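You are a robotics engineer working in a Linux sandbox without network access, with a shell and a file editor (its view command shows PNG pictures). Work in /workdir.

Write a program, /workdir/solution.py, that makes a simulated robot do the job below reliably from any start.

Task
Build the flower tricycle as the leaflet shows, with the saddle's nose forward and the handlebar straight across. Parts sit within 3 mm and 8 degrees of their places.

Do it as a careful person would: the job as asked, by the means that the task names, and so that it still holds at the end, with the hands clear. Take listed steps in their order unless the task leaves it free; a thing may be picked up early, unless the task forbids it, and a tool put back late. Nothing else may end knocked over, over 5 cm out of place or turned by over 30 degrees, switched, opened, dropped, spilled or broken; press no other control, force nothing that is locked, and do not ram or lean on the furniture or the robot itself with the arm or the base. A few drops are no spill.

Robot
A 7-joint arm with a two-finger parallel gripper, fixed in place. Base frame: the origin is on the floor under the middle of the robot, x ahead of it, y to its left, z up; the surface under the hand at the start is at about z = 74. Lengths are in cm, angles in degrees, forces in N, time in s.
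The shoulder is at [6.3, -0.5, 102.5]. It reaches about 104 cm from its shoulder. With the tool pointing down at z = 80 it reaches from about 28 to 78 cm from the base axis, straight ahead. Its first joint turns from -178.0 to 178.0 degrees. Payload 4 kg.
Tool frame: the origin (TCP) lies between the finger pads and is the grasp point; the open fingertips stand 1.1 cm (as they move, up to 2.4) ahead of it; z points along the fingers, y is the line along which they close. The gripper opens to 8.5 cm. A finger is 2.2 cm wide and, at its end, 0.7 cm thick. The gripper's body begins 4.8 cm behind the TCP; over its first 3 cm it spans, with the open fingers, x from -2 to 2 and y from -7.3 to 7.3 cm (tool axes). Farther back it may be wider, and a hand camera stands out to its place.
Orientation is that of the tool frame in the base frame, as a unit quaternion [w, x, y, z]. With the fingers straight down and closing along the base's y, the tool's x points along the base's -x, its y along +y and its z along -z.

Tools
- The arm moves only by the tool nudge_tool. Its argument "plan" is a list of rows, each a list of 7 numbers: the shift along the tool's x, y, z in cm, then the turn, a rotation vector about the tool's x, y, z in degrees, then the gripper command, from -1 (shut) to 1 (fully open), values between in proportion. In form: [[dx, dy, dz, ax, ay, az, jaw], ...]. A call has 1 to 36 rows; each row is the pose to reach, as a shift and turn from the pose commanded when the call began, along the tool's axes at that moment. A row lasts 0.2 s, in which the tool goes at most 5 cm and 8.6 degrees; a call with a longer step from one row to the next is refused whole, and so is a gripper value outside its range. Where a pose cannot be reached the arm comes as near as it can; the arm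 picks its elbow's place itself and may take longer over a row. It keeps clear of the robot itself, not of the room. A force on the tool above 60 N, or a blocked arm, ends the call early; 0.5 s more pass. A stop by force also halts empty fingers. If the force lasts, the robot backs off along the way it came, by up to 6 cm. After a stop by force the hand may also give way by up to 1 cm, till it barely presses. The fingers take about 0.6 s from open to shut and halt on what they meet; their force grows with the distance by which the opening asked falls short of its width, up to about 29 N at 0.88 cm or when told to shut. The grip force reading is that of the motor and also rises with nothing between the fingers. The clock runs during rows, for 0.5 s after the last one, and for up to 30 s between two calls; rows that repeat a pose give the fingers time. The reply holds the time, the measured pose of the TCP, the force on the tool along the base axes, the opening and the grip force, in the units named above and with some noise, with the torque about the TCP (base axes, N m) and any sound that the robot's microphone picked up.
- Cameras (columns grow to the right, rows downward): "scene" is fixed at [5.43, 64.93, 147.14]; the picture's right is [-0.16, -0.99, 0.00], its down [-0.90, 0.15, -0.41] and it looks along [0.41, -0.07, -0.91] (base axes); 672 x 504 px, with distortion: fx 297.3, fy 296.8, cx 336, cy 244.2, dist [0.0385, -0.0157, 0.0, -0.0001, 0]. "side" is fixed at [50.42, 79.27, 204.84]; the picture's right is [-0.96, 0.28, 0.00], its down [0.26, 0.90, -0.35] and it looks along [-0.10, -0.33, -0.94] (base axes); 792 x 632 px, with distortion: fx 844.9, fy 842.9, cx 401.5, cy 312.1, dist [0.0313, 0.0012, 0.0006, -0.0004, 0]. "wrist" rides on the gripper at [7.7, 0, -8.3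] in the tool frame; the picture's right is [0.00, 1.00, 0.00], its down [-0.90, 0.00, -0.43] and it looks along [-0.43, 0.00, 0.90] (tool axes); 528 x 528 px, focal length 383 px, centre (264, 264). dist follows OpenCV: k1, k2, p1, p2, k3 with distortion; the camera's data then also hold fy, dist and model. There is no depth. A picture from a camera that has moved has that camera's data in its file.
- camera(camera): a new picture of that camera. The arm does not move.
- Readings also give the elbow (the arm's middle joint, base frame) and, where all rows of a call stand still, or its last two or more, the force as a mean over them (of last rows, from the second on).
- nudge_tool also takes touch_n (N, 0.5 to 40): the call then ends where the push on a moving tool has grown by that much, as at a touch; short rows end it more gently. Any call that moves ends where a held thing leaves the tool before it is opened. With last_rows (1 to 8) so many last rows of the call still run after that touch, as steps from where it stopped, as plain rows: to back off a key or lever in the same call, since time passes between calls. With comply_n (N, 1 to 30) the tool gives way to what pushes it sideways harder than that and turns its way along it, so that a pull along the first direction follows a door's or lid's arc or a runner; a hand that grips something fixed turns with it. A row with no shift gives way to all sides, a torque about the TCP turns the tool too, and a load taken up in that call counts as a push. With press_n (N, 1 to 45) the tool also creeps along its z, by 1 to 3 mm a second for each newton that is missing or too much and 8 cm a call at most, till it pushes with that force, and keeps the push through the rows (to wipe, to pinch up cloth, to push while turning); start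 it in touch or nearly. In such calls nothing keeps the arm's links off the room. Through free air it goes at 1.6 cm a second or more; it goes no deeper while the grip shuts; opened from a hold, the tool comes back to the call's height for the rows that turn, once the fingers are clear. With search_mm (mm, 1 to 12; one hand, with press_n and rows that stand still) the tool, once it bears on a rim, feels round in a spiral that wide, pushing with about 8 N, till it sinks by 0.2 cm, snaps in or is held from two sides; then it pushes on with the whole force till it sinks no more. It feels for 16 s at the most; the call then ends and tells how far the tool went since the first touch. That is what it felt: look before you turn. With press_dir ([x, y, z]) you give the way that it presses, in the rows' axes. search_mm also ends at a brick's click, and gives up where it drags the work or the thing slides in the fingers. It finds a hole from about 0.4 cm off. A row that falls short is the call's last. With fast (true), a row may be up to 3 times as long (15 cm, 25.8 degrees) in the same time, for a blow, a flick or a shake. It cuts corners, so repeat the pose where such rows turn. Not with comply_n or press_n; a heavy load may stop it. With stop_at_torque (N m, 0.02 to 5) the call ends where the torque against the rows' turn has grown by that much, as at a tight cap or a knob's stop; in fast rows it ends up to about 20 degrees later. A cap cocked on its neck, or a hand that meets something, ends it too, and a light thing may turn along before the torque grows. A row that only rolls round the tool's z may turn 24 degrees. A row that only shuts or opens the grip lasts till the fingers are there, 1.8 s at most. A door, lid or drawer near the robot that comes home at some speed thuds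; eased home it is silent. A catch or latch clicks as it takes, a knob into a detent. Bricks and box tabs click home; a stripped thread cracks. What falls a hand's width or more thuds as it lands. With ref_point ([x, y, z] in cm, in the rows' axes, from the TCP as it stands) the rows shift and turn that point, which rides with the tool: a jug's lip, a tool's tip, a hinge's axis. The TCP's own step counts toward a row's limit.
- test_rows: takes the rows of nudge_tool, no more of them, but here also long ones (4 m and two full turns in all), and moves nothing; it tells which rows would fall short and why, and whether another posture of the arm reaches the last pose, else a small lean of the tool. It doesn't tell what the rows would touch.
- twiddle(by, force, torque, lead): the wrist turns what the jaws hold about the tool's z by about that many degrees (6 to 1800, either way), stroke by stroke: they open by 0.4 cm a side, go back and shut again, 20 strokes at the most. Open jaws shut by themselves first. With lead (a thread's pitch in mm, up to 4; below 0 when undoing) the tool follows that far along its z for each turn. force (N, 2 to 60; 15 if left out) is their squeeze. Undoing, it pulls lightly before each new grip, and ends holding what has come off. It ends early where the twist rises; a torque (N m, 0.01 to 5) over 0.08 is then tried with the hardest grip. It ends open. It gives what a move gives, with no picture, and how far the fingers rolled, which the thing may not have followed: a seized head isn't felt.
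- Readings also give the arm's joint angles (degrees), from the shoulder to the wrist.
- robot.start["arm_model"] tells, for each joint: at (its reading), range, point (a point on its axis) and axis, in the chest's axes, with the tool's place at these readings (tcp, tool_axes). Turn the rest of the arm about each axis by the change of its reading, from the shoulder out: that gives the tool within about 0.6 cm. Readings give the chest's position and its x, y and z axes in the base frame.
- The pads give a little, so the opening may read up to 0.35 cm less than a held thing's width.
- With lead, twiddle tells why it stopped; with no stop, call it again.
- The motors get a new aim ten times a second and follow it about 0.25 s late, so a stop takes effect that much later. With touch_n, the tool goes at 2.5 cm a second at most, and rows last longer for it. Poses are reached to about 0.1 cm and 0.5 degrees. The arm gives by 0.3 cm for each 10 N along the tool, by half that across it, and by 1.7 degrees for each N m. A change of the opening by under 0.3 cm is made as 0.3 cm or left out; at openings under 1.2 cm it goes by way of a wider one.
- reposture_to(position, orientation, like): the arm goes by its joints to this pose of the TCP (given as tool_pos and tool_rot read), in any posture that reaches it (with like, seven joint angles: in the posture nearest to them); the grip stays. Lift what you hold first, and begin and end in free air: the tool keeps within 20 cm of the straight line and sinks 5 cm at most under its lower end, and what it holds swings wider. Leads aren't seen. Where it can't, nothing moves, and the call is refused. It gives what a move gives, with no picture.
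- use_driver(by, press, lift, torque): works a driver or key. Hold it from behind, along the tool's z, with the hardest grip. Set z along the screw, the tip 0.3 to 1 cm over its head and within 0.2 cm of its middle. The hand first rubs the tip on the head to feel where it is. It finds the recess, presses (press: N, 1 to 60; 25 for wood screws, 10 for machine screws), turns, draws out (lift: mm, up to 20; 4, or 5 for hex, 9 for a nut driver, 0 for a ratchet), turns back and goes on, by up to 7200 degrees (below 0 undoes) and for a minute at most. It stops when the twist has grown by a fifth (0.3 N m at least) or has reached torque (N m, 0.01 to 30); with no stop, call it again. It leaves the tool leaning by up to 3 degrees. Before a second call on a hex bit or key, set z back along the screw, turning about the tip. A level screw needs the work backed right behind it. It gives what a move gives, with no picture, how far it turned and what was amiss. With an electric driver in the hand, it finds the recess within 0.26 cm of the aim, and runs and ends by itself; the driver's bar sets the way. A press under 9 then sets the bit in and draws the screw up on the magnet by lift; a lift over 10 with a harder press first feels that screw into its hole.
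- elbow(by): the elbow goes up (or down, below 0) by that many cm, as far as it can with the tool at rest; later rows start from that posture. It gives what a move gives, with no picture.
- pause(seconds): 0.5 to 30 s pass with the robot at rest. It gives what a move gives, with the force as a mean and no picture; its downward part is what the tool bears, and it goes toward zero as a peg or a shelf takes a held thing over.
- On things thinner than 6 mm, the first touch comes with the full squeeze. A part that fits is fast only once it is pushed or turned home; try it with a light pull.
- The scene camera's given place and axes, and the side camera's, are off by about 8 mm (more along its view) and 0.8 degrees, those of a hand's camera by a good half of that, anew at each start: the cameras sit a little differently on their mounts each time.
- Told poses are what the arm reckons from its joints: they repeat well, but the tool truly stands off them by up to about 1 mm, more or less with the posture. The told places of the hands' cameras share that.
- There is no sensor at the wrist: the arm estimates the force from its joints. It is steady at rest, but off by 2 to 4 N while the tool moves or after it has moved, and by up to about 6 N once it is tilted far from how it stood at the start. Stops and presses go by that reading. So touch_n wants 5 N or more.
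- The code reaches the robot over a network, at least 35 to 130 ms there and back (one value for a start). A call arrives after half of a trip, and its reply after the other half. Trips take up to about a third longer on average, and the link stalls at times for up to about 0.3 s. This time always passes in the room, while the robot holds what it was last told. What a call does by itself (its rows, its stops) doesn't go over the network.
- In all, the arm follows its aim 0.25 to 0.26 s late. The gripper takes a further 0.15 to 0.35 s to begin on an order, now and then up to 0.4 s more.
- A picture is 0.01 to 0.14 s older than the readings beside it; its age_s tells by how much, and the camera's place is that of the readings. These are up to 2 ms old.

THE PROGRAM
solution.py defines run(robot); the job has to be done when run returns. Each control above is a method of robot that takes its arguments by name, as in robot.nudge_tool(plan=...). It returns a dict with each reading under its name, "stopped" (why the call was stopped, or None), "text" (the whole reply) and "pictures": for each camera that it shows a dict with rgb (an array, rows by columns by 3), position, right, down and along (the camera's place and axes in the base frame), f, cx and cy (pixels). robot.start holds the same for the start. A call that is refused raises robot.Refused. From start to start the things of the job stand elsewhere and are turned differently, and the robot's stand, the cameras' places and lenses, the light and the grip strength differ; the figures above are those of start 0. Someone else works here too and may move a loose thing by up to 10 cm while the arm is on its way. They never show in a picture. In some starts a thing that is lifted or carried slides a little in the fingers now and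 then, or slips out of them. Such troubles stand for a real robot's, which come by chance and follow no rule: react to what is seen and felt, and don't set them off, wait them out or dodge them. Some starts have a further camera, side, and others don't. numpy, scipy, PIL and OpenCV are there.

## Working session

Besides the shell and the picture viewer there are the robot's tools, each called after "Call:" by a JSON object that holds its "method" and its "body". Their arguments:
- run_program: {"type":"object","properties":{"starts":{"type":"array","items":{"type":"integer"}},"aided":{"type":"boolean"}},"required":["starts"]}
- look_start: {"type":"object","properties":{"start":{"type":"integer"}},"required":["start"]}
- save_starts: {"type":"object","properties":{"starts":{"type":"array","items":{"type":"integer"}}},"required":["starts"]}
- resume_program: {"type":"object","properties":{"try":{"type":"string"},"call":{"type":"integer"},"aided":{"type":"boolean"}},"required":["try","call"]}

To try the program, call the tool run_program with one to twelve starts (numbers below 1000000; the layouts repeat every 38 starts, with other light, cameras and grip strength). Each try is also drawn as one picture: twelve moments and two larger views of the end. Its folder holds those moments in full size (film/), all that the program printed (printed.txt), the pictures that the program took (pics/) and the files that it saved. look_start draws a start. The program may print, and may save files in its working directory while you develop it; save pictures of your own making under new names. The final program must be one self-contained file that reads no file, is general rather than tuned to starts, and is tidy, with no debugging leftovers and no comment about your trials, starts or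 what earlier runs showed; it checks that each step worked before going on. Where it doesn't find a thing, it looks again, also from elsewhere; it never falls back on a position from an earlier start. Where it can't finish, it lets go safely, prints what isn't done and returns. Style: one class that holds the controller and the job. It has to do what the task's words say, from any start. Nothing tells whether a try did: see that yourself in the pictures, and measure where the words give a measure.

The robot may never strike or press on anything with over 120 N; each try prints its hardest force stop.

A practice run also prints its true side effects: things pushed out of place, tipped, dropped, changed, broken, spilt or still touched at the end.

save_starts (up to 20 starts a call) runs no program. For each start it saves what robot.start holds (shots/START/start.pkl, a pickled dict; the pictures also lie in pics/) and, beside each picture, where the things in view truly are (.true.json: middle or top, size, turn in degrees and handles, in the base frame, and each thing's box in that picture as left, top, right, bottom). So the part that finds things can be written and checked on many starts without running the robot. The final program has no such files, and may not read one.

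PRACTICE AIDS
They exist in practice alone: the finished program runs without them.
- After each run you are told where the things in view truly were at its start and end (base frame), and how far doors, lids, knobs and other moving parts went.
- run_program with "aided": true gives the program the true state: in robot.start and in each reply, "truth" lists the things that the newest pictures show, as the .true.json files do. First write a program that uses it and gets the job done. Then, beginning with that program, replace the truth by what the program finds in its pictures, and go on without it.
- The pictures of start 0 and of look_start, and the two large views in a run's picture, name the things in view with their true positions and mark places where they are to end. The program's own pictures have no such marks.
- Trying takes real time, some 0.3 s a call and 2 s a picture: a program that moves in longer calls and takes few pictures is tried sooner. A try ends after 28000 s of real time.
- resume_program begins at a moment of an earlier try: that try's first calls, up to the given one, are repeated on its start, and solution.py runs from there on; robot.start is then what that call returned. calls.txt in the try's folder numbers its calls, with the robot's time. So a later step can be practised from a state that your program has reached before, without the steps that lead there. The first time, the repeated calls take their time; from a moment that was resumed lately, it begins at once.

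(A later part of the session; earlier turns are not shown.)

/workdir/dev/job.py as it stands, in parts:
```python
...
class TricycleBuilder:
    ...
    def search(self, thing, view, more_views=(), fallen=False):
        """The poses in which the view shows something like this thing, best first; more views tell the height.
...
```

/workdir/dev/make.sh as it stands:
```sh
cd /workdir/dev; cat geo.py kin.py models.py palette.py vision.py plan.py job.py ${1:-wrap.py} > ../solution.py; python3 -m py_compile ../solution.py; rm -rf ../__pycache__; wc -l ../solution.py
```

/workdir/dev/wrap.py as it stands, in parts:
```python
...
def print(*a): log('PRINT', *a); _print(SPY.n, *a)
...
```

View /workdir/runs/028_start125/film.png

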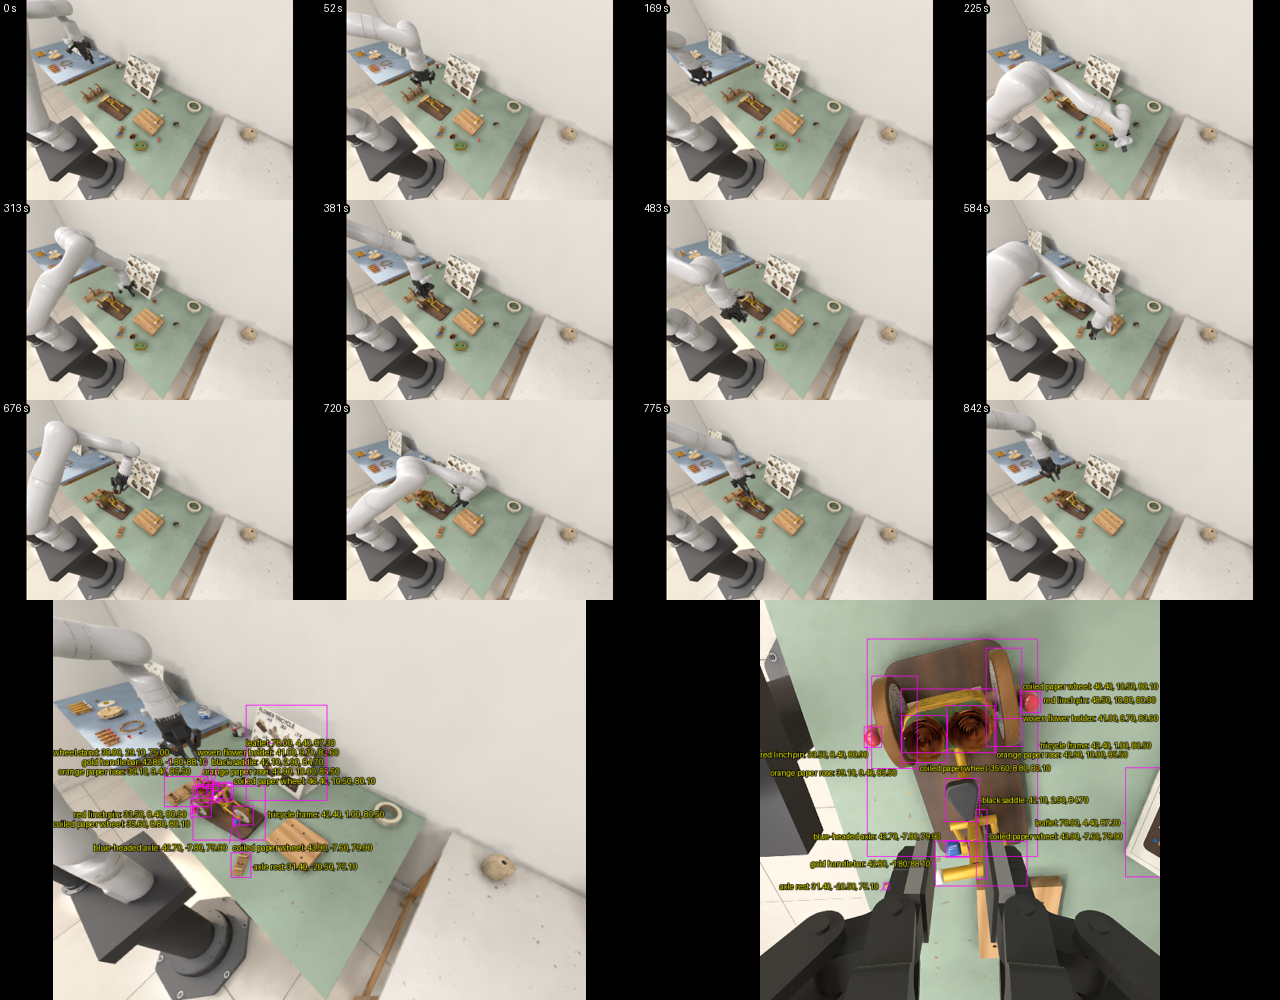

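```bash
cd /workdir; cp solution.py dev/clean_028.txt; sh dev/make.sh
```

```text
2343 ../solution.py
```

Call:
{"method": "run_program", "body": {"starts": [155,156,157,158,159,160,161,162], "aided": true}}

```text
start 155: the program ran to its end; ended at 1025 s after 495 calls; force stops 0; side effects: none; picture: runs/029_start155/film.png
truly, at the start (base frame, cm): tricycle frame middle [43.4, 47.9, 80.5], turned 56.0 degrees; coiled paper wheel middle [14.0, 58.0, 79.1], turned -80.0 degrees; coiled paper wheel middle [20.4, 59.1, 79.1], turned -80.0 degrees; coiled paper wheel middle [26.8, 60.5, 79.1], turned -80.0 degrees; red linchpin middle [45.5, 23.9, 74.8], turned 155.0 degrees; orange paper rose middle [51.8, 15.6, 76.2], turned 162.0 degrees; red linchpin middle [61.6, 24.8, 74.8], turned 90.0 degrees; orange paper rose middle [65.7, 44.3, 76.2], turned -140.0 degrees; black saddle middle [68.6, 17.2, 75.2], turned -29.0 degrees; gold handlebar middle [78.7, 26.0, 77.5], turned -45.0 degrees; blue-headed axle middle [56.7, 36.8, 76.1], turned -74.0 degrees; woven flower holder middle [67.2, 3.9, 75.7], turned -93.0 degrees; axle rest middle [56.2, 36.7, 75.1], turned -74.0 degrees; wheel stand middle [20.4, 59.2, 75.0], turned -80.0 degrees
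truly, at the end (base frame, cm): tricycle frame middle [45.5, 47.3, 80.5], turned 60.0 degrees; coiled paper wheel middle [49.8, 54.8, 79.9], turned -120.0 degrees; coiled paper wheel middle [45.9, 36.9, 80.1], turned -120.0 degrees; coiled paper wheel middle [36.4, 42.4, 80.1], turned 60.0 degrees; red linchpin middle [34.5, 43.4, 80.9], turned -120.0 degrees; orange paper rose middle [39.4, 40.6, 85.5], turned 75.0 degrees; red linchpin middle [47.8, 35.9, 80.9], turned -113.0 degrees; orange paper rose middle [42.8, 38.7, 85.5], turned 37.0 degrees; black saddle middle [44.6, 45.6, 84.7], turned 61.0 degrees; gold handlebar middle [46.9, 49.7, 88.1], turned -120.0 degrees; blue-headed axle middle [50.8, 54.3, 79.9], turned 60.0 degrees; woven flower holder middle [41.1, 39.7, 83.6], turned -120.0 degrees; axle rest middle [56.2, 36.7, 75.1], turned -74.0 degrees; wheel stand middle [20.4, 59.2, 75.0], turned -80.0 degrees; leaflet middle [75.5, 64.0, 87.3], turned -53.0 degrees; pin block middle [71.1, 27.9, 75.2], turned -45.0 degrees
40 left rear wheel: the wheel did not go in
51 left rear wheel: the wheel did not go in
180 right linchpin: the fingers did not close on the pin
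495 The tricycle is built.

start 156: the program ran to its end; ended at 1017 s after 457 calls; force stops 0; side effects: none; picture: runs/029_start156/film.png
truly, at the start (base frame, cm): tricycle frame middle [26.0, 33.4, 80.5], turned 140.0 degrees; coiled paper wheel middle [12.2, 50.6, 79.1], turned -26.0 degrees; coiled paper wheel middle [15.1, 56.4, 79.1], turned -26.0 degrees; coiled paper wheel middle [17.7, 62.4, 79.1], turned -26.0 degrees; red linchpin middle [41.1, 44.1, 74.8], turned -89.0 degrees; orange paper rose middle [66.0, 10.0, 76.2], turned -29.0 degrees; red linchpin middle [48.4, 15.7, 74.8], turned 168.0 degrees; orange paper rose middle [56.4, 3.7, 76.2], turned 129.0 degrees; black saddle middle [71.5, 20.3, 75.2], turned 18.0 degrees; gold handlebar middle [61.5, 22.2, 77.5], turned -45.0 degrees; blue-headed axle middle [36.1, 15.3, 76.1], turned -11.0 degrees; woven flower holder middle [43.2, 9.2, 75.7], turned 142.0 degrees; axle rest middle [36.0, 14.7, 75.1], turned -11.0 degrees; pin block middle [53.9, 24.2, 75.2], turned -45.0 degrees
truly, at the end (base frame, cm): tricycle frame middle [26.0, 33.4, 80.5], turned 140.0 degrees; coiled paper wheel middle [36.2, 32.1, 80.1], turned -40.0 degrees; coiled paper wheel middle [29.3, 23.6, 80.1], turned -40.0 degrees; coiled paper wheel middle [19.2, 38.9, 79.9], turned -40.0 degrees; red linchpin middle [27.9, 22.1, 80.9], turned -84.0 degrees; orange paper rose middle [34.0, 29.4, 85.5], turned -41.0 degrees; red linchpin middle [37.5, 33.7, 80.9], turned -71.0 degrees; orange paper rose middle [31.5, 26.4, 85.5], turned 36.0 degrees; black saddle middle [27.5, 32.3, 84.7], turned 141.0 degrees; gold handlebar middle [23.8, 35.2, 88.1], turned -39.0 degrees; blue-headed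 axle middle [19.9, 39.8, 79.9], turned 140.0 degrees; woven flower holder middle [32.8, 27.9, 83.6], turned 141.0 degrees; axle rest middle [36.0, 14.7, 75.1], turned -11.0 degrees; leaflet middle [48.4, 56.2, 87.3], turned -46.0 degrees; wheel stand middle [15.0, 56.6, 75.0], turned -26.0 degrees; pin block middle [53.9, 24.2, 75.2], turned -45.0 degrees
136 right linchpin: the pin left the fingers
148 right linchpin: the pin lies otherwise than planned for
156 right linchpin: the pin lies otherwise than planned for
164 right linchpin: the pin lies otherwise than planned for
168 right linchpin: the pin lies otherwise than planned for
197 right linchpin: the pin lies otherwise than planned for
457 The tricycle is built.

start 157: the program ran to its end; ended at 771 s after 405 calls; force stops 0; side effects: none; picture: runs/029_start157/film.png
truly, at the start (base frame, cm): tricycle frame middle [41.5, 42.0, 80.5], turned -62.0 degrees; coiled paper wheel middle [17.8, 60.4, 79.1], turned -57.0 degrees; coiled paper wheel middle [23.2, 63.9, 79.1], turned -57.0 degrees; coiled paper wheel middle [28.5, 67.7, 79.1], turned -57.0 degrees; red linchpin middle [34.6, 24.5, 74.8], turned 25.0 degrees; orange paper rose middle [66.8, 34.0, 76.2], turned 163.0 degrees; red linchpin middle [45.0, 13.9, 74.8], turned 86.0 degrees; orange paper rose middle [54.7, 27.7, 76.2], turned 39.0 degrees; black saddle middle [65.1, 7.0, 75.2], turned 53.0 degrees; gold handlebar middle [71.6, 18.9, 77.5], turned -45.0 degrees; blue-headed axle middle [52.8, 14.3, 76.1], turned -60.0 degrees; woven flower holder middle [57.4, 5.0, 75.7], turned -64.0 degrees; wheel stand middle [23.1, 64.1, 75.0], turned -57.0 degrees; axle rest middle [52.3, 14.0, 75.1], turned -60.0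 degrees
truly, at the end (base frame, cm): tricycle frame middle [41.6, 42.0, 80.5], turned -62.0 degrees; coiled paper wheel middle [42.2, 52.3, 80.1], turned -62.0 degrees; coiled paper wheel middle [32.6, 47.1, 80.1], turned -62.0 degrees; coiled paper wheel middle [45.8, 34.3, 79.9], turned 118.0 degrees; red linchpin middle [30.7, 46.1, 80.9], turned -124.0 degrees; orange paper rose middle [35.7, 48.7, 85.5], turned -149.0 degrees; red linchpin middle [44.1, 53.3, 80.9], turned -151.0 degrees; orange paper rose middle [39.1, 50.6, 85.5], turned 61.0 degrees; black saddle middle [40.6, 43.6, 84.7], turned -62.0 degrees; gold handlebar middle [42.9, 39.5, 88.1], turned -62.0 degrees; blue-headed axle middle [44.8, 33.8, 79.9], turned -62.0 degrees; woven flower holder middle [37.4, 49.7, 83.6], turned -61.0 degrees; leaflet middle [54.0, 67.5, 87.3], turned -51.0 degrees; wheel stand middle [23.1, 64.1, 75.0], turned -57.0 degrees
283 right rose: the rose lies otherwise than planned for
405 The tricycle is built.

start 158: the program ran to its end; ended at 1037 s after 505 calls; force stops 0; side effects: none; picture: runs/029_start158/film.png
truly, at the start (base frame, cm): tricycle frame middle [42.2, 33.6, 80.5], turned -131.0 degrees; coiled paper wheel middle [14.7, 36.7, 79.1], turned -33.0 degrees; coiled paper wheel middle [18.3, 42.1, 79.1], turned -33.0 degrees; coiled paper wheel middle [21.5, 47.7, 79.1], turned -33.0 degrees; red linchpin middle [37.4, 8.0, 74.8], turned -171.0 degrees; orange paper rose middle [58.3, 4.2, 76.2], turned -17.0 degrees; red linchpin middle [34.2, 15.1, 74.8], turned 83.0 degrees; orange paper rose middle [61.0, 31.7, 76.2], turned -20.0 degrees; black saddle middle [59.0, 26.6, 75.2], turned -47.0 degrees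; gold handlebar middle [74.9, 12.6, 77.5], turned -37.0 degrees; blue-headed axle middle [46.0, 12.4, 76.1], turned -9.0 degrees; woven flower holder middle [48.8, -2.7, 75.7], turned 33.0 degrees; axle rest middle [46.0, 11.8, 75.1], turned -9.0 degrees; pin block middle [67.1, 13.5, 75.2], turned -37.0 degrees
truly, at the end (base frame, cm): tricycle frame middle [42.2, 33.6, 80.5], turned -131.0 degrees; coiled paper wheel middle [36.6, 27.0, 79.9], turned 49.0 degrees; coiled paper wheel middle [43.9, 43.9, 80.1], turned 49.0 degrees; coiled paper wheel middle [52.1, 36.7, 80.1], turned 49.0 degrees; red linchpin middle [42.3, 45.3, 80.9], turned -54.0 degrees; orange paper rose middle [46.6, 41.6, 85.5], turned 121.0 degrees; red linchpin middle [53.8, 35.4, 80.9], turned 45.0 degrees; orange paper rose middle [49.5, 39.0, 85.5], turned 23.0 degrees; black saddle middle [43.4, 35.1, 84.7], turned -131.0 degrees; gold handlebar middle [40.4, 31.5, 88.1], turned 49.0 degrees; blue-headed axle middle [35.8, 27.7, 79.9], turned -131.0 degrees; woven flower holder middle [48.0, 40.3, 83.6], turned 49.0 degrees; leaflet middle [60.1, 58.1, 87.3], turned -40.0 degrees; wheel stand middle [18.1, 42.2, 75.0], turned -33.0 degrees; axle rest middle [46.0, 11.8, 75.1], turned -8.0 degrees
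123 left linchpin: the pin did not go in
142 right linchpin: the pin is not where it was
235 front wheel: the wheel left the fingers
505 The tricycle is built.

start 159: the program ran to its end; ended at 822 s after 444 calls; force stops 0; side effects: none; picture: runs/029_start159/film.png
truly, at the start (base frame, cm): tricycle frame middle [34.0, 46.8, 80.5], turned 52.0 degrees; coiled paper wheel middle [8.7, 53.4, 79.1], turned -58.0 degrees; coiled paper wheel middle [14.2, 56.8, 79.1], turned -58.0 degrees; coiled paper wheel middle [19.5, 60.6, 79.1], turned -58.0 degrees; red linchpin middle [59.7, 9.1, 74.8], turned -118.0 degrees; orange paper rose middle [65.1, 24.7, 76.2], turned -50.0 degrees; red linchpin middle [50.4, 2.6, 74.8], turned 90.0 degrees; orange paper rose middle [70.6, 12.0, 76.2], turned 178.0 degrees; black saddle middle [62.5, 18.2, 75.2], turned -12.0 degrees; gold handlebar middle [59.6, 28.9, 77.5], turned -48.0 degrees; blue-headed axle middle [45.1, 20.0, 76.1], turned -62.0 degrees; woven flower holder middle [49.2, 13.6, 75.7], turned -37.0 degrees; pin block middle [52.1, 31.2, 75.2], turned -48.0 degrees; axle rest middle [44.6, 19.7, 75.1], turned -62.0 degrees
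truly, at the end (base frame, cm): tricycle frame middle [34.1, 46.8, 80.5], turned 52.0 degrees; coiled paper wheel middle [39.4, 53.7, 79.9], turned -128.0 degrees; coiled paper wheel middle [32.9, 36.5, 80.1], turned -128.0 degrees; coiled paper wheel middle [24.3, 43.3, 80.1], turned -128.0 degrees; red linchpin middle [22.6, 44.5, 80.9], turned -159.0 degrees; orange paper rose middle [27.1, 41.2, 85.5], turned -27.0 degrees; red linchpin middle [34.6, 35.3, 80.9], turned -157.0 degrees; orange paper rose middle [30.1, 38.7, 85.5], turned 41.0 degrees; black saddle middle [32.9, 45.3, 84.7], turned 52.0 degrees; gold handlebar middle [35.8, 49.0, 88.1], turned 52.0 degrees; blue-headed axle middle [40.3, 53.0, 79.9], turned 52.0 degrees; woven flower holder middle [28.6, 39.9, 83.6], turned 52.0 degrees; wheel stand middle [14.1, 57.0, 75.0], turned -58.0 degrees; pin block middle [52.1, 31.2, 75.2], turned -48.0 degrees; leaflet middle [56.8, 69.7, 87.3], turned -46.0 degrees; axle rest middle [44.6, 19.7, 75.1], turned -62.0 degrees
332 saddle: the saddle did not go in
353 saddle: the saddle did not go in
444 The tricycle is built.

start 160: the program ran to its end; ended at 780 s after 415 calls; force stops 0; side effects: none; picture: runs/029_start160/film.png
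truly, at the start (base frame, cm): tricycle frame middle [34.1, 33.5, 80.5], turned -46.0 degrees; coiled paper wheel middle [16.9, 55.7, 79.1], turned -56.0 degrees; coiled paper wheel middle [22.3, 59.3, 79.1], turned -56.0 degrees; coiled paper wheel middle [27.5, 63.2, 79.1], turned -56.0 degrees; red linchpin middle [54.5, 39.1, 74.8], turned 163.0 degrees; orange paper rose middle [73.3, -0.5, 76.2], turned -146.0 degrees; red linchpin middle [40.2, 2.3, 74.8], turned -166.0 degrees; orange paper rose middle [51.2, 24.6, 76.2], turned 46.0 degrees; black saddle middle [34.3, 9.6, 75.2], turned -114.0 degrees; gold handlebar middle [69.8, 14.3, 77.5], turned -45.0 degrees; blue-headed axle middle [45.3, 14.9, 76.1], turned -27.0 degrees; woven flower holder middle [54.5, -2.9, 75.7], turned -7.0 degrees; wheel stand middle [22.2, 59.5, 75.0], turned -56.0 degrees
truly, at the end (base frame, cm): tricycle frame middle [34.1, 33.5, 80.5], turned -46.0 degrees; coiled paper wheel middle [24.1, 36.0, 80.1], turned 134.0 degrees; coiled paper wheel middle [31.9, 43.6, 80.1], turned -46.0 degrees; coiled paper wheel middle [40.2, 27.3, 79.9], turned -46.0 degrees; red linchpin middle [22.5, 34.6, 80.9], turned -78.0 degrees; orange paper rose middle [26.5, 38.5, 85.5], turned 121.0 degrees; red linchpin middle [33.5, 45.1, 80.9], turned -136.0 degrees; orange paper rose middle [29.3, 41.2, 85.5], turned 57.0 degrees; black saddle middle [32.8, 34.8, 84.7], turned -46.0 degrees; gold handlebar middle [36.1, 31.5, 88.1], turned -46.0 degrees; blue-headed axle middle [39.5, 26.5, 79.9], turned -46.0 degrees; woven flower holder middle [28.0, 39.8, 83.6], turned -46.0 degrees; wheel stand middle [22.2, 59.5, 75.0], turned -56.0 degrees; leaflet middle [59.9, 53.8, 87.3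], turned -47.0 degrees; axle rest middle [45.1, 14.4, 75.1], turned -27.0 degrees
194 right linchpin: the pin did not go in
415 The tricycle is built.

start 161: the program ran to its end; ended at 913 s after 474 calls; force stops 0; side effects: none; picture: runs/029_start161/film.png
truly, at the start (base frame, cm): tricycle frame middle [29.1, 39.8, 80.5], turned -56.0 degrees; coiled paper wheel middle [6.5, 49.7, 79.1], turned -34.0 degrees; coiled paper wheel middle [10.1, 55.1, 79.1], turned -34.0 degrees; coiled paper wheel middle [13.4, 60.7, 79.1], turned -34.0 degrees; red linchpin middle [46.9, 29.7, 74.8], turned 16.0 degrees; orange paper rose middle [48.4, 36.1, 76.2], turned 4.0 degrees; red linchpin middle [32.5, 14.6, 74.8], turned -40.0 degrees; orange paper rose middle [69.6, 30.6, 76.2], turned 140.0 degrees; black saddle middle [54.3, 7.6, 75.2], turned -161.0 degrees; gold handlebar middle [64.6, 18.9, 77.5], turned -45.0 degrees; blue-headed axle middle [40.1, 13.9, 76.1], turned -43.0 degrees; woven flower holder middle [50.6, 2.8, 75.7], turned 102.0 degrees; wheel stand middle [10.0, 55.2, 75.0], turned -34.0 degrees
truly, at the end (base frame, cm): tricycle frame middle [29.1, 39.8, 80.5], turned -56.0 degrees; coiled paper wheel middle [33.9, 32.6, 79.9], turned 124.0 degrees; coiled paper wheel middle [19.6, 44.0, 80.1], turned 124.0 degrees; coiled paper wheel middle [28.7, 50.1, 80.1], turned -56.0 degrees; red linchpin middle [17.8, 42.9, 80.9], turned -85.0 degrees; orange paper rose middle [22.5, 46.0, 85.5], turned 167.0 degrees; red linchpin middle [30.5, 51.2, 80.9], turned -133.0 degrees; orange paper rose middle [25.7, 48.1, 85.5], turned -107.0 degrees; black saddle middle [28.0, 41.3, 84.7], turned -56.0 degrees;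 gold handlebar middle [30.6, 37.4, 88.1], turned -56.0 degrees; blue-headed axle middle [33.1, 32.0, 79.9], turned -56.0 degrees; woven flower holder middle [24.1, 47.1, 83.6], turned 124.0 degrees; wheel stand middle [10.0, 55.2, 75.0], turned -34.0 degrees; leaflet middle [44.1, 62.5, 87.3], turned -49.0 degrees
473 The tricycle is built.

start 162: the program ran to its end; ended at 1011 s after 502 calls; force stops 0; side effects: none; picture: runs/029_start162/film.png
truly, at the start (base frame, cm): tricycle frame middle [33.1, 37.9, 80.5], turned 12.0 degrees; coiled paper wheel middle [15.4, 51.5, 79.1], turned -40.0 degrees; coiled paper wheel middle [19.6, 56.5, 79.1], turned -40.0 degrees; coiled paper wheel middle [23.5, 61.7, 79.1], turned -40.0 degrees; red linchpin middle [43.0, 14.4, 74.7], turned -6.0 degrees; orange paper rose middle [66.1, -5.6, 76.2], turned 162.0 degrees; red linchpin middle [70.8, 22.1, 74.8], turned -78.0 degrees; orange paper rose middle [40.3, 6.5, 76.2], turned -40.0 degrees; black saddle middle [55.0, 5.4, 75.2], turned -54.0 degrees; gold handlebar middle [68.7, 15.0, 77.5], turned -42.0 degrees; blue-headed axle middle [40.6, 17.3, 76.1], turned -42.0 degrees; woven flower holder middle [55.8, 1.2, 75.7], turned -77.0 degrees; axle rest middle [40.3, 16.9, 75.1], turned -42.0 degrees; pin block middle [61.0, 16.6, 75.2], turned -42.0 degrees; leaflet middle [62.8, 53.7, 87.3], turned -47.0 degrees
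truly, at the end (base frame, cm): tricycle frame middle [33.0, 37.8, 80.5], turned 13.0 degrees; coiled paper wheel middle [41.5, 39.8, 79.9], turned -167.0 degrees; coiled paper wheel middle [23.3, 41.2, 80.1], turned 13.0 degrees; coiled paper wheel middle [25.7, 30.6, 80.1], turned -167.0 degrees; red linchpin middle [26.2, 28.5, 80.9], turned -125.0 degrees; orange paper rose middle [24.9, 34.0, 85.5], turned 148.0 degrees; red linchpin middle [22.9, 43.4, 80.9], turned -66.0 degrees; orange paper rose middle [24.1, 37.7, 85.5], turned -51.0 degrees; black saddle middle [31.2, 37.4, 84.7], turned 12.0 degrees; gold handlebar middle [35.8, 38.4, 88.1], turned 12.0 degrees; blue-headed axle middle [41.7, 38.7, 79.9], turned 13.0 degrees; woven flower holder middle [24.5, 35.9, 83.6], turned 13.0 degrees; wheel stand middle [19.5, 56.5, 75.0], turned -40.0 degrees; axle rest middle [40.3, 16.8, 75.1], turned -41.0 degrees; leaflet middle [62.8, 53.7, 87.3], turned -47.0 degrees
26 left rear wheel: the wheel left the fingers
176 right linchpin: the fingers did not close on the pin
436 saddle: the saddle did not go in
502 The tricycle is built.
```

```bash
cd /workdir; grep SURVEY runs/029_start155/log.txt | cut -c1-100; sh dev/L 029_start155 28 62 170 | grep -v "^[0-9]* glance"
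```

```text
19 53 SURVEY table 74.02 [0.17,0.22,0.63] leaflet:[75.6 64.1 87.3]0 frame:[43.4 47.8 80.5]0 block:[7
28 nud 5 [26.82,60.4,86.72] F[0.5,0.1,0.0] w 1.4 30.4 
28 LOW 5 6 6 6 5 5 4 4 4 5 5 cpu 0.0
30 nud 11 [27.43,53.97,87.74] F[-1.6,-0.5,-0.4] w 1.4 29.8 
31 nud 9 [28.07,47.56,87.84] F[-0.8,-1.0,-0.8] w 1.4 30.7 
32 locate frame 1 moved [0.06,0.1,0.0,0.1,0.23,0.07] err [0.05,0.02,0.02] tilt 0/0
32 grip wheel [-0.02,-0.02,-0.01,0.39,0.2,0.02] err [-0.02,-0.04,-0.07] tilt 90/89
33 nud 2 [28.17,47.6,87.83] F[-1.5,-0.9,-0.1] w 1.4 30.7 
34 locate frame 2 moved [-0.0,0.0,-0.0,0.0,0.01,-0.03] err [0.04,0.03,0.02] tilt 0/0
34 grip wheel [-0.0,-0.0,-0.0,0.01,0.2,0.0] err [-0.03,-0.03,-0.01] tilt 90/90
35 nud 3 [29.77,46.49,84.89] F[-1.0,-0.5,-0.1] w 1.4 30.8 
36 locate frame 3 moved [0.0,-0.01,0.0,0.03,-0.0,-0.01] err [0.04,0.02,0.02] tilt 0/0
36 grip wheel [-0.0,0.0,-0.0,-0.02,0.09,-0.0] err [-0.04,-0.11,-0.02] tilt 90/90
37 nud 2 [29.77,46.5,84.92] F[-1.0,-0.5,0.1] w 1.4 30.7 
38 nud 9 {'touch_n': 8} [31.6,45.36,84.83] F[-1.8,0.5,-1.7] w 1.4 30.8 
39 locate frame 1 moved [1.12,-0.33,0.01,-0.02,0.14,2.49] err [0.07,-0.01,0.03] tilt 0/0
39 grip wheel [0.0,0.0,0.0,-0.08,-0.27,-0.02] err [0.03,-0.08,-0.01] tilt 90/90
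40 nud 4 [29.84,46.56,84.85] F[0.7,-1.3,-0.8] w 1.4 30.7 
40 PRINT left rear wheel: the wheel did not go in
40 PLAN left rear wheel to left rear wheel cost 0.3 w 1.46 0 0 cpu 0
40 LOW 6 6 5 5 5 cpu 0.0
42 nud 10 [29.31,46.65,87.91] F[0.5,0.1,-1.1] w 1.4 30.8 
43 locate frame 1 moved [-0.07,0.03,-0.01,-0.0,-0.25,-0.07] err [-0.0,0.02,0.02] tilt 0/0
43 grip wheel [0.0,-0.0,-0.0,-0.01,0.06,0.01] err [-0.04,-0.09,-0.02] tilt 90/90
44 nud 2 [29.19,46.74,87.9] F[0.8,-1.4,-1.0] w 1.4 30.5 
45 locate frame 2 moved [0.02,-0.0,0.0,0.05,0.04,-0.05] err [0.02,0.02,0.02] tilt 0/0
45 grip wheel [-0.0,-0.0,-0.0,0.02,0.31,0.0] err [-0.01,-0.07,-0.01] tilt 90/90
46 nud 3 [30.98,45.66,84.86] F[-0.3,-0.2,0.5] w 1.4 30.7 
47 locate frame 3 moved [0.0,-0.01,-0.0,-0.04,0.01,-0.01] err [0.02,0.01,0.02] tilt 0/0
47 grip wheel [-0.0,0.0,-0.0,-0.02,0.23,-0.01] err [-0.03,-0.09,-0.04] tilt 90/90
48 nud 2 [30.96,45.68,84.87] F[-0.3,-0.1,0.6] w 1.4 30.6 
49 nud 9 {'touch_n': 8} [32.71,44.57,84.76] F[-1.2,0.1,-1.9] w 1.4 31.1 
50 locate frame 1 moved [1.02,-0.3,0.0,-0.07,0.03,2.47] err [0.04,0.0,0.02] tilt 0/0
50 grip wheel [0.0,0.0,0.01,-0.09,-0.56,0.0] err [0.01,-0.1,-0.05] tilt 90/90
51 nud 4 [30.93,45.69,84.82] F[-0.2,0.1,-0.9] w 1.4 30.1 
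51 PRINT left rear wheel: the wheel did not go in
51 PLAN left rear wheel to table cost 4.4 w 1.46 0 0 cpu 72
51 LOW 9 10 10 10 10 10 10 10 10 10 9 9 9 8 8 7 6 5 4 4 4 4 4 4 4 4 4 4 4 6 6 cpu 0.0
53 nud 15 [30.06,46.46,92.67] F[-0.9,0.4,0.4] w 1.4 30.6 
54 nud 7 [29.03,47.15,91.41] F[-0.5,0.6,-0.1] w 1.4 30.7 
56 nud 8 [28.15,47.96,86.28] F[0.1,1.3,0.4] w 1.4 30.3 
57 nud 7 [27.22,48.7,86.31] F[-0.5,-0.4,0.5] w 1.4 30.9 
59 nud 10 [26.26,49.47,88.78] F[0.9,0.0,-0.7] w 1.4 30.8 
60 ELBOW 3.7 [ 28. 20. 132.] -> [ 22. 22. 135.]
60 elb 0 {'by': 3.7} [26.26,49.47,88.82] F[-0.1,-0.1,0.0] w 1.4 30.5 
61 grip wheel [0.01,0.02,-0.02,-0.04,0.03,-0.29] err [-0.04,0.04,0.01] tilt 90/90
62 nud 4 [26.31,49.44,83.81] F[-0.6,-2.8,-0.7] w 1.4 30.1 
```

```bash
cd /workdir; sh dev/L 029_start159 316 385 150 | grep -v "^[0-9]* glance" | grep -v "locate frame [23]"
```

```text
316 nud 3 [62.66,19.71,76.68] F[0.4,0.2,-1.1] w 4.33 31.5 
317 nud 5 [62.73,19.74,79.71] F[-0.5,0.4,-2.9] w 4.33 31.0 
317 LOW 4 6 8 9 10 10 10 10 10 10 9 7 7 7 6 6 6 6 6 6 6 6 8 9 11 13 15 16 18 18 cpu 0.0
319 nud 14 [54.77,28.49,87.26] F[0.2,0.4,-0.8] w 4.33 30.8 
320 nud 12 [45.84,38.3,83.6] F[0.3,1.2,-0.3] w 4.33 31.5 
322 nud 18 [36.95,48.04,95.8] F[0.2,1.5,0.6] w 4.33 31.0 
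323 ELBOW 7.4 [ 46. 4. 114.] -> [ 42. 13. 120.]
323 elb 0 {'by': 7.4} [36.95,48.05,95.83] F[0.0,2.2,-0.1] w 4.33 30.8 
324 locate frame 1 moved [0.04,-0.05,0.03,0.07,-0.14,-0.05] err [0.05,-0.1,0.03] tilt 0/0
324 grip saddle [-0.04,-0.0,-0.03,-0.41,-0.16,-0.6] err [-0.15,0.08,-0.1] tilt 0/3
325 nud 2 [36.96,47.99,95.8] F[-0.1,2.7,0.1] w 4.33 31.7 
326 grip saddle [0.0,-0.0,-0.01,0.01,-0.16,-0.02] err [-0.14,0.11,-0.11] tilt 0/3
327 nud 4 [36.93,47.96,90.81] F[-0.4,3.4,0.1] w 4.33 31.2 
328 grip saddle [0.0,-0.0,-0.01,0.08,-0.12,0.08] err [-0.15,0.09,-0.08] tilt 0/3
329 nud 2 [36.93,47.96,90.84] F[-0.3,3.4,0.1] w 4.33 31.5 
330 nud 10 {'touch_n': 8} [36.94,47.96,90.39] F[-0.4,3.8,1.2] w 4.33 31.1 stopped in row 5: TOUCH
331 locate frame 1 moved [-0.01,0.01,0.0,-0.21,0.01,0.24] err [0.03,-0.08,0.03] tilt 0/0
331 grip saddle [0.01,-0.0,0.02,-0.51,0.7,0.34] err [-0.18,0.11,-0.09] tilt 1/3
332 nud 3 [36.97,47.97,91.26] F[0.1,3.2,-1.1] w 4.33 31.0 
332 PRINT saddle: the saddle did not go in
332 PLAN saddle to head tube cost 6.0 w 4.31 -8 82 cpu 0
332 LOW 16 16 16 16 18 18 cpu 0.0
334 nud 9 [36.95,48.03,95.81] F[0.5,2.6,-0.9] w 4.33 31.6 
335 locate frame 1 moved [-0.01,-0.01,0.0,0.21,-0.06,-0.06] err [0.02,-0.09,0.03] tilt 0/0
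335 grip saddle [-0.01,0.0,-0.01,0.43,-0.58,-0.32] err [-0.09,0.1,-0.12] tilt 1/4
336 nud 2 [36.93,48.04,95.82] F[0.6,2.6,-0.3] w 4.33 31.3 
337 grip saddle [-0.0,-0.0,-0.01,0.02,-0.24,-0.02] err [-0.09,0.04,-0.1] tilt 1/4
338 nud 4 [36.93,47.96,90.84] F[0.5,1.9,0.1] w 4.33 31.1 
339 grip saddle [0.0,-0.0,-0.01,-0.01,-0.08,-0.0] err [-0.07,0.07,-0.07] tilt 0/4
340 nud 2 [36.93,47.96,90.84] F[0.6,1.9,0.2] w 4.33 31.3 
341 nud 10 {'touch_n': 8} [36.93,47.92,90.4] F[0.7,2.1,1.2] w 4.33 31.1 stopped in row 5: TOUCH
342 nud 3 [36.81,48.01,90.89] F[0.7,1.9,-1.9] w 4.33 31.2 
343 nud 10 {'touch_n': 7} [36.79,48.16,90.08] F[-0.2,3.5,-0.7] w 4.33 31.7 stopped in row 5: TOUCH
344 nud 4 [37.12,47.73,90.88] F[-0.3,2.5,-1.5] w 4.33 30.8 
345 nud 10 {'touch_n': 7} [37.13,47.74,90.42] F[0.3,2.4,2.0] w 4.33 31.0 stopped in row 4: TOUCH
346 nud 4 [36.85,48.28,90.82] F[0.6,1.8,0.0] w 4.33 30.9 
347 nud 10 {'touch_n': 7} [36.75,48.18,88.7] F[0.8,2.1,-3.1] w 4.33 31.3 stopped in row 10: TOUCH
348 nud 7 [36.86,48.63,91.01] F[1.3,1.4,0.2] w 4.33 31.3 
349 nud 10 {'touch_n': 7} [36.85,48.64,90.42] F[0.9,1.9,2.0] w 4.33 30.6 stopped in row 5: TOUCH
350 nud 3 [36.87,48.19,90.82] F[1.0,3.0,0.1] w 4.33 31.6 
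351 nud 10 {'touch_n': 7} [36.8,48.23,88.93] F[-1.3,0.3,-3.4] w 4.33 31.7 stopped in row 8: TOUCH
352 locate frame 1 moved [0.1,0.01,-0.0,-0.13,-0.11,-0.13] err [0.03,-0.08,0.03] tilt 0/0
352 grip saddle [0.01,-0.0,0.02,0.02,1.17,0.45] err [-0.09,0.02,-0.04] tilt 1/4
353 nud 4 [36.9,48.28,91.46] F[0.2,1.5,-0.9] w 4.33 31.2 
353 PRINT saddle: the saddle did not go in
353 PLAN saddle to table cost 7.3 w 4.31 -8 -8 cpu 20
353 LOW 17 16 16 16 14 13 11 9 7 6 6 6 6 6 6 7 7 7 6 6 6 6 6 6 6 6 6 4 4 6 6 cpu 0.0
355 nud 19 [43.19,35.92,83.6] F[0.4,2.5,0.4] w 4.33 31.2 
356 nud 11 [49.39,23.48,83.12] F[-0.8,0.6,-1.4] w 4.33 30.7 
358 nud 13 [55.7,11.07,82.3] F[0.4,1.4,-1.1] w 4.33 31.5 
359 grip saddle [-0.02,0.01,-0.01,-0.12,-0.79,-0.63] err [-0.02,-0.1,-0.07] tilt 91/94
360 nud 4 [55.63,11.01,77.29] F[0.0,0.8,-0.3] w 4.33 31.2 
361 nud 5 {'touch_n': 7} [55.7,11.03,76.69] F[0.1,0.4,0.5] w 4.33 31.1 
362 nud 3 [55.71,11.02,76.68] F[0.1,0.4,0.6] w 5.21 0.1 
363 nud 6 [56.04,11.65,81.57] F[-0.1,-0.3,-1.5] w 5.21 0.0 
363 PLAN saddle to head tube cost 8.5 w 4.31 -15 75 cpu 1
364 nud 4 [55.97,11.64,95.66] F[0.9,0.4,-1.6] w 5.17 0.1 
365 rep 0 [52.35,13.3,95.68] F[0.9,-0.4,-1.3] w 5.21 0.0 [21 34 0 78 8 77 47]
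366 nud 3 [52.35,13.3,95.68] F[0.8,-0.3,-1.3] w 8.53 0.0 
367 locate saddle 1 moved [0.01,0.04,0.0,-0.05,-0.27,-0.56] err [-0.02,0.05,-0.03] tilt 90/90
368 nud 6 [56.19,12.19,81.57] F[0.4,0.8,-0.3] w 5.44 0.1 
369 locate saddle 2 moved [-0.01,-0.01,0.02,-0.08,-0.01,0.2] err [-0.03,0.04,-0.01] tilt 90/90
370 nud 11 {'touch_n': 9} [55.6,11.03,76.76] F[0.9,1.3,-0.3] w 5.44 0.0 
372 nud 3 [55.62,11.03,76.77] F[0.9,1.3,-0.4] w 4.33 31.9 
373 nud 5 [55.64,11.05,79.76] F[0.6,0.6,-2.4] w 4.33 31.6 
373 LOW 4 4 4 4 5 6 6 6 6 6 6 6 6 6 6 7 6 6 6 6 6 6 6 6 8 9 11 13 15 16 18 18 cpu 0.0
375 nud 13 [49.68,22.93,83.16] F[1.0,-0.1,-0.1] w 4.33 31.2 
376 nud 12 [43.05,36.02,83.55] F[0.3,1.8,-1.3] w 4.33 32.1 
378 nud 18 [37.04,47.95,95.76] F[0.8,1.8,-0.1] w 4.33 31.6 
379 ELBOW 7.7 [ 46. 3. 117.] -> [ 40. 12. 123.]
379 elb 0 {'by': 7.7} [37.03,47.95,95.77] F[0.6,2.3,-0.7] w 4.33 31.9 
380 locate frame 1 moved [-0.01,0.02,0.0,0.17,0.06,-0.09] err [0.03,-0.06,0.03] tilt 0/0
380 grip saddle [0.03,-0.01,0.01,-0.44,-0.04,-0.27] err [-0.03,-0.05,0.0] tilt 0/0
381 nud 2 [37.04,47.95,95.73] F[0.9,2.3,-0.4] w 4.33 31.8 
382 grip saddle [0.0,-0.0,-0.0,-0.05,0.04,0.0] err [0.06,-0.06,-0.0] tilt 0/1
383 nud 4 [37.12,47.96,90.72] F[0.3,3.1,1.0] w 4.33 32.0 
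384 grip saddle [0.0,-0.0,-0.0,0.04,-0.04,0.01] err [0.03,-0.08,-0.0] tilt 0/1
385 nud 2 [37.12,47.96,90.75] F[0.3,3.1,1.0] w 4.33 31.7 
```

```bash
cd /workdir; sh dev/L 029_start156 128 215 170 | grep -v "^[0-9]* glance" | grep -v "locate frame\| nud \| rep \|ELBOW\| elb "
```

```text
129 locate pin 2 moved [-0.02,-0.0,-0.0,-0.0,0.0,-1.12] err [-0.03,-0.04,-0.01] tilt 90/90
133 LOW 6 6 6 6 6 6 6 6 6 6 6 6 6 6 6 6 6 7 8 8 8 8 8 8 8 8 8 8 8 8 7 7 7 7 5 4 4 4 4 4 6 6 cpu 0.0
136 PRINT right linchpin: the pin left the fingers
146 EXAMINED pin [54.54,10.72,74.79] err [-0.8,-0.2,-0.01] tilt 90/90 settled True cpu 5
146 PLAN right linchpin to table cost 12.1 w 3.99 0 0 cpu 13
148 locate pin 1 moved [3.33,1.01,0.01,0.0,-0.0,0.89] err [0.03,0.11,-0.01] tilt 90/90
148 PRINT right linchpin: the pin lies otherwise than planned for
154 EXAMINED pin [59.96,12.36,74.8] err [-0.78,-0.16,-0.0] tilt 90/90 settled True cpu 4
154 PLAN right linchpin to table cost 12.3 w 3.99 -8 -8 cpu 11
156 locate pin 1 moved [2.91,0.85,-0.0,-0.01,0.03,-2.06] err [-0.07,0.09,-0.01] tilt 90/90
156 PRINT right linchpin: the pin lies otherwise than planned for
162 EXAMINED pin [64.97,13.81,74.79] err [-0.76,-0.22,-0.01] tilt 90/90 settled True cpu 4
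162 PLAN right linchpin to head tube cost 11.5 w 1.58 -15 75 cpu 9
164 locate pin 1 moved [3.18,0.94,0.0,0.0,-0.0,-0.46] err [-0.08,0.03,-0.01] tilt 90/90
164 PRINT right linchpin: the pin lies otherwise than planned for
166 EXAMINED pin [68.93,14.99,74.79] err [-0.01,0.07,-0.01] tilt 90/90 settled True cpu 0
166 PLAN right linchpin to table cost 8.4 w 1.58 15 15 cpu 13
168 locate pin 1 moved [2.55,0.75,0.0,-0.0,0.0,0.27] err [-0.05,0.01,-0.01] tilt 90/90
168 PRINT right linchpin: the pin lies otherwise than planned for
172 EXAMINED pin [72.96,16.18,74.79] err [0.03,0.06,-0.01] tilt 90/90 settled True cpu 0
172 PLAN right linchpin to table cost 8.1 w 1.58 8 8 cpu 13
174 locate pin 1 moved [2.22,0.65,-0.0,-0.0,0.01,0.82] err [-0.06,0.01,-0.01] tilt 90/90
176 locate pin 2 moved [0.25,0.06,-0.01,-0.0,0.01,-0.7] err [-0.11,-0.03,-0.01] tilt 90/90
182 LOW 4 4 4 4 4 4 4 4 4 5 7 7 7 7 7 7 7 7 7 7 5 4 4 4 4 4 6 6 cpu 0.0
189 grip pin [0.3,-0.01,0.07,-0.01,0.34,0.56] err [0.13,0.09,-0.07] tilt 90/89
193 PLAN right linchpin to right linchpin cost 7.6 w 1.58 60 -30 cpu 2
197 locate pin 1 moved [-1.9,-2.69,-0.01,-0.14,0.09,-1.44] err [0.09,0.02,-0.01] tilt 90/90
197 PRINT right linchpin: the pin lies otherwise than planned for
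199 EXAMINED pin [61.13,-6.29,74.79] err [-0.02,0.08,-0.01] tilt 90/90 settled True cpu 0
199 PLAN right linchpin to right linchpin cost 7.6 w 1.58 60 -30 cpu 2
201 locate pin 1 moved [-1.01,-1.59,0.0,-0.01,0.0,0.89] err [0.07,0.09,-0.01] tilt 90/90
203 locate pin 2 moved [-0.18,-0.26,-0.01,-0.02,0.01,-0.26] err [0.09,0.13,-0.01] tilt 90/90
208 LOW 4 4 4 4 6 7 8 8 8 8 8 6 6 6 6 6 6 6 6 6 6 5 4 4 4 6 8 10 11 13 14 14 14 14 14 14 cpu 0.0
215 grip pin [-0.07,-0.0,-0.45,0.48,-0.23,-0.2] err [0.08,0.18,0.1] tilt 1/0
```

```bash
cd /workdir; sh dev/L 029_start155 168 190 170 | grep -v "^[0-9]* glance" | grep -v "locate frame\| rep \|ELBOW\| elb "; echo;  sh dev/L 029_start162 166 186 170 | grep -v "^[0-9]* glance" | grep -v "locate frame\| rep \|ELBOW\| elb "
```

```text
168 nud 6 [34.72,43.44,88.76] F[-0.9,-0.5,-1.1] w 2.45 0.0 
169 MOUNTED left linchpin 1 True [-0.01,0.01,0.04,1.72] err [-0.11,-0.02,0.08] tilt 1/3
169 PLAN right linchpin to table cost 19.7 w 3.8 -7 -8 cpu 13
170 nud 2 [34.69,43.41,95.52] F[0.5,0.0,-0.2] w 2.45 0.0 
172 nud 3 [57.37,25.57,95.58] F[-0.6,0.3,-0.4] w 8.53 0.0 
173 locate pin 1 moved [0.13,0.0,-0.01,0.0,-0.0,0.35] err [-0.03,-0.01,0.01] tilt 90/90
174 nud 6 [60.9,23.43,81.64] F[-0.3,-0.5,-0.4] w 4.92 0.0 
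175 locate pin 2 moved [-0.02,-0.01,0.01,0.0,-0.05,0.95] err [-0.05,-0.02,0.02] tilt 90/90
176 nud 11 {'touch_n': 9} [61.27,24.03,76.7] F[0.2,-0.6,1.0] w 4.92 0.1 
178 nud 3 [61.26,24.02,76.7] F[0.2,-0.6,0.9] w 2.85 0.1 
179 nud 3 [61.26,24.03,76.7] F[0.3,-0.6,0.9] w 4.92 0.0 
180 nud 3 [60.93,23.46,81.67] F[-0.3,-0.3,0.3] w 4.92 0.0 
180 PRINT right linchpin: the fingers did not close on the pin
181 nud 4 [60.85,23.47,95.59] F[0.5,-0.6,0.0] w 4.92 0.1 
183 nud 3 [52.58,21.36,107.69] F[-0.1,-1.1,0.6] w 8.53 0.1 
190 EXAMINED pin [61.26,23.32,74.81] err [0.03,-0.11,0.01] tilt 90/90 settled True cpu 2
190 PLAN right linchpin to table cost 13.8 w 3.99 8 -8 cpu 10

166 nud 2 [22.62,44.1,95.65] F[-1.5,-0.1,-1.6] w 2.53 0.0 
168 nud 3 [43.89,9.76,95.7] F[-0.3,-0.9,-0.3] w 8.49 0.1 
169 locate pin 1 moved [0.14,0.04,0.0,0.0,0.0,1.35] err [0.15,-0.09,0.19] tilt 90/87
170 nud 6 [45.62,13.59,81.64] F[-0.9,-1.8,-0.4] w 4.99 0.0 
171 locate pin 2 moved [0.01,-0.02,-0.03,0.12,0.01,0.92] err [0.16,-0.11,0.17] tilt 90/87
172 nud 12 {'touch_n': 9} [44.48,13.99,76.71] F[1.4,-2.0,-0.2] w 4.99 0.0 
174 nud 3 [44.48,14.0,76.78] F[-0.5,-1.9,-0.8] w 2.92 0.0 
175 nud 3 [44.48,14.0,76.78] F[-0.5,-1.9,-0.9] w 5.04 0.1 
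176 nud 3 [45.68,13.56,81.67] F[-0.1,-1.3,-0.4] w 5.04 0.1 
176 PRINT right linchpin: the fingers did not close on the pin
177 nud 5 [45.78,13.57,95.75] F[0.3,-0.9,0.0] w 5.04 0.1 
179 nud 3 [34.44,11.12,107.75] F[-1.3,-1.0,0.2] w 8.51 0.0 
186 EXAMINED pin [42.76,13.6,74.88] err [0.12,-0.13,0.18] tilt 90/83 settled True cpu 2
186 PLAN right linchpin to table cost 16.5 w 1.58 15 15 cpu 8
```

```bash
cd /workdir; grep -h "PRINT" runs/02[3-79]*/log.txt | cut -d' ' -f4- | sed 's/left \|right //' | sort | uniq -c | sort -rn | head -40; ls -d runs/02[3-79]* | wc -l
```

```text
     29 The tricycle is built.
     22 rose: the rose lies otherwise than planned for
      9 linchpin: the pin lies otherwise than planned for
      7 front axle: the frame is not where it was
      7 front axle: the axle did not go in
      6 front wheel: no wheel was found
      5 saddle: the saddle did not go in
      4 rear wheel: the wheel left the fingers
      3 saddle: the saddle lies out of reach
      3 saddle: the saddle is not where it was
      3 linchpin: what looks like a pin lies out of reach
      3 linchpin: the pin did not go in
      3 linchpin: the fingers did not close on the pin
      3 front wheel: the wheel the fingers
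      2 saddle: the saddle lies otherwise than planned for
      2 rear wheel: the wheel did not go in
      2 linchpin: the pin left the fingers
      2 handlebar: no handlebar was found
      2 front axle: the axle the fingers
      2 flower holder: the holder lies otherwise than planned for
      2 Not done: saddle, handlebar
      2 Not done: front wheel, front axle, flower holder, rose, right rose, saddle, handlebar
      1 saddle: the saddle the fingers
      1 rear wheel: the frame or the grip is not as planned for
      1 linchpin: the pin is not where it was
      1 linchpin: the pin is no longer between the fingers
      1 linchpin: the fingers met something on their way to the pin
      1 handlebar: the handlebar did not go in
      1 front axle: no axle was found
      1 flower holder: the holder did not go in
      1 The handlebar is not in its place
      1 Stopped: the camera could not be checked on the frame
      1 Not done: rose, saddle, handlebar
      1 Not done: rear wheel, right rear wheel, left linchpin, right linchpin, front wheel, front axle, flower holder, left rose, right rose, saddle, handlebar
      1 Not done: linchpin, front wheel, front axle, flower holder, left rose, right rose, saddle, handlebar
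      1 Not done: handlebar
      1 Not done: front axle, flower holder, rose, right rose, saddle, handlebar
38
```

```bash
cd /workdir; grep -l "wheel did not go in\|axle did not go in" runs/02[0-9]*/log.txt; python3 - <<'E'
import glob,re
# level pushes: how far the frame moved in each
import numpy as np
rows=[]
for f in sorted(glob.glob('runs/02[3-79]*/log.txt')):
    L=[l for l in open(f) if 'PICTURE' not in l]; name=None
    for i,l in enumerate(L):
        m=re.search(r'PLAN (.*) to (.*) cost',l)
        if m: name=m.group(2); k=0
        if "touch_n': 8" in l and name and ('rear wheel' in name or 'axle' in name):
            m=re.search(r'moved \[([^]]*)\]',L[i+1]); e=re.search(r' e\[([^]]*)\]',l)
            if m and e:
                v=np.array(eval(m.group(1))); rows.append((f[5:18],name[-5:],k,round(float(np.hypot(*v[:2])),2),eval(e.group(1))[2])); k+=1
for kind in ('wheel','axle'):
  for k in (0,1):
    d=np.array([r[3] for r in rows if kind in r[1] and r[2]==k]); print(kind,k,len(d),np.round(np.sort(d)[-12:],2))
print([r for r in rows if r[3]>0.3])
print('dz',np.mean([r[4] for r in rows]),np.std([r[4] for r in rows]))
E
```

```text
runs/023_start55/log.txt
runs/023_start58/log.txt
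runs/029_start155/log.txt
wheel 0 76 [0.09 0.09 0.1  0.1  0.1  0.13 0.14 0.14 0.31 0.34 1.06 1.17]
wheel 1 74 [0.08 0.09 0.09 0.1  0.11 0.11 0.11 0.11 0.13 0.14 0.14 0.16]
axle 0 40 [0.06 0.06 0.06 0.06 0.07 0.09 0.09 0.33 0.4  0.51 0.56 0.59]
axle 1 37 [0.07 0.08 0.08 0.08 0.09 0.11 0.11 0.16 0.33 0.38 0.5  0.76]
[('023_start55/l', ' axle', 0, 0.56, -0.02), ('023_start55/l', ' axle', 1, 0.33, -0.09), ('023_start55/l', ' axle', 2, 0.34, -0.09), ('023_start58/l', ' axle', 0, 0.51, 0.0), ('023_start58/l', ' axle', 1, 0.38, -0.07), ('023_start58/l', ' axle', 0, 0.4, -0.05), ('023_start58/l', ' axle', 1, 0.5, -0.02), ('023_start58/l', ' axle', 0, 0.59, 0.01), ('023_start58/l', ' axle', 0, 0.33, 0.05), ('023_start58/l', ' axle', 1, 0.76, -0.07), ('025_start67/l', 'wheel', 0, 0.34, -0.05), ('027_start105/', 'wheel', 0, 0.31, -0.0), ('029_start155/', 'wheel', 0, 1.17, -0.02), ('029_start155/', 'wheel', 0, 1.06, -0.08)]
dz -0.002096069868995633 0.03899355486229246
```

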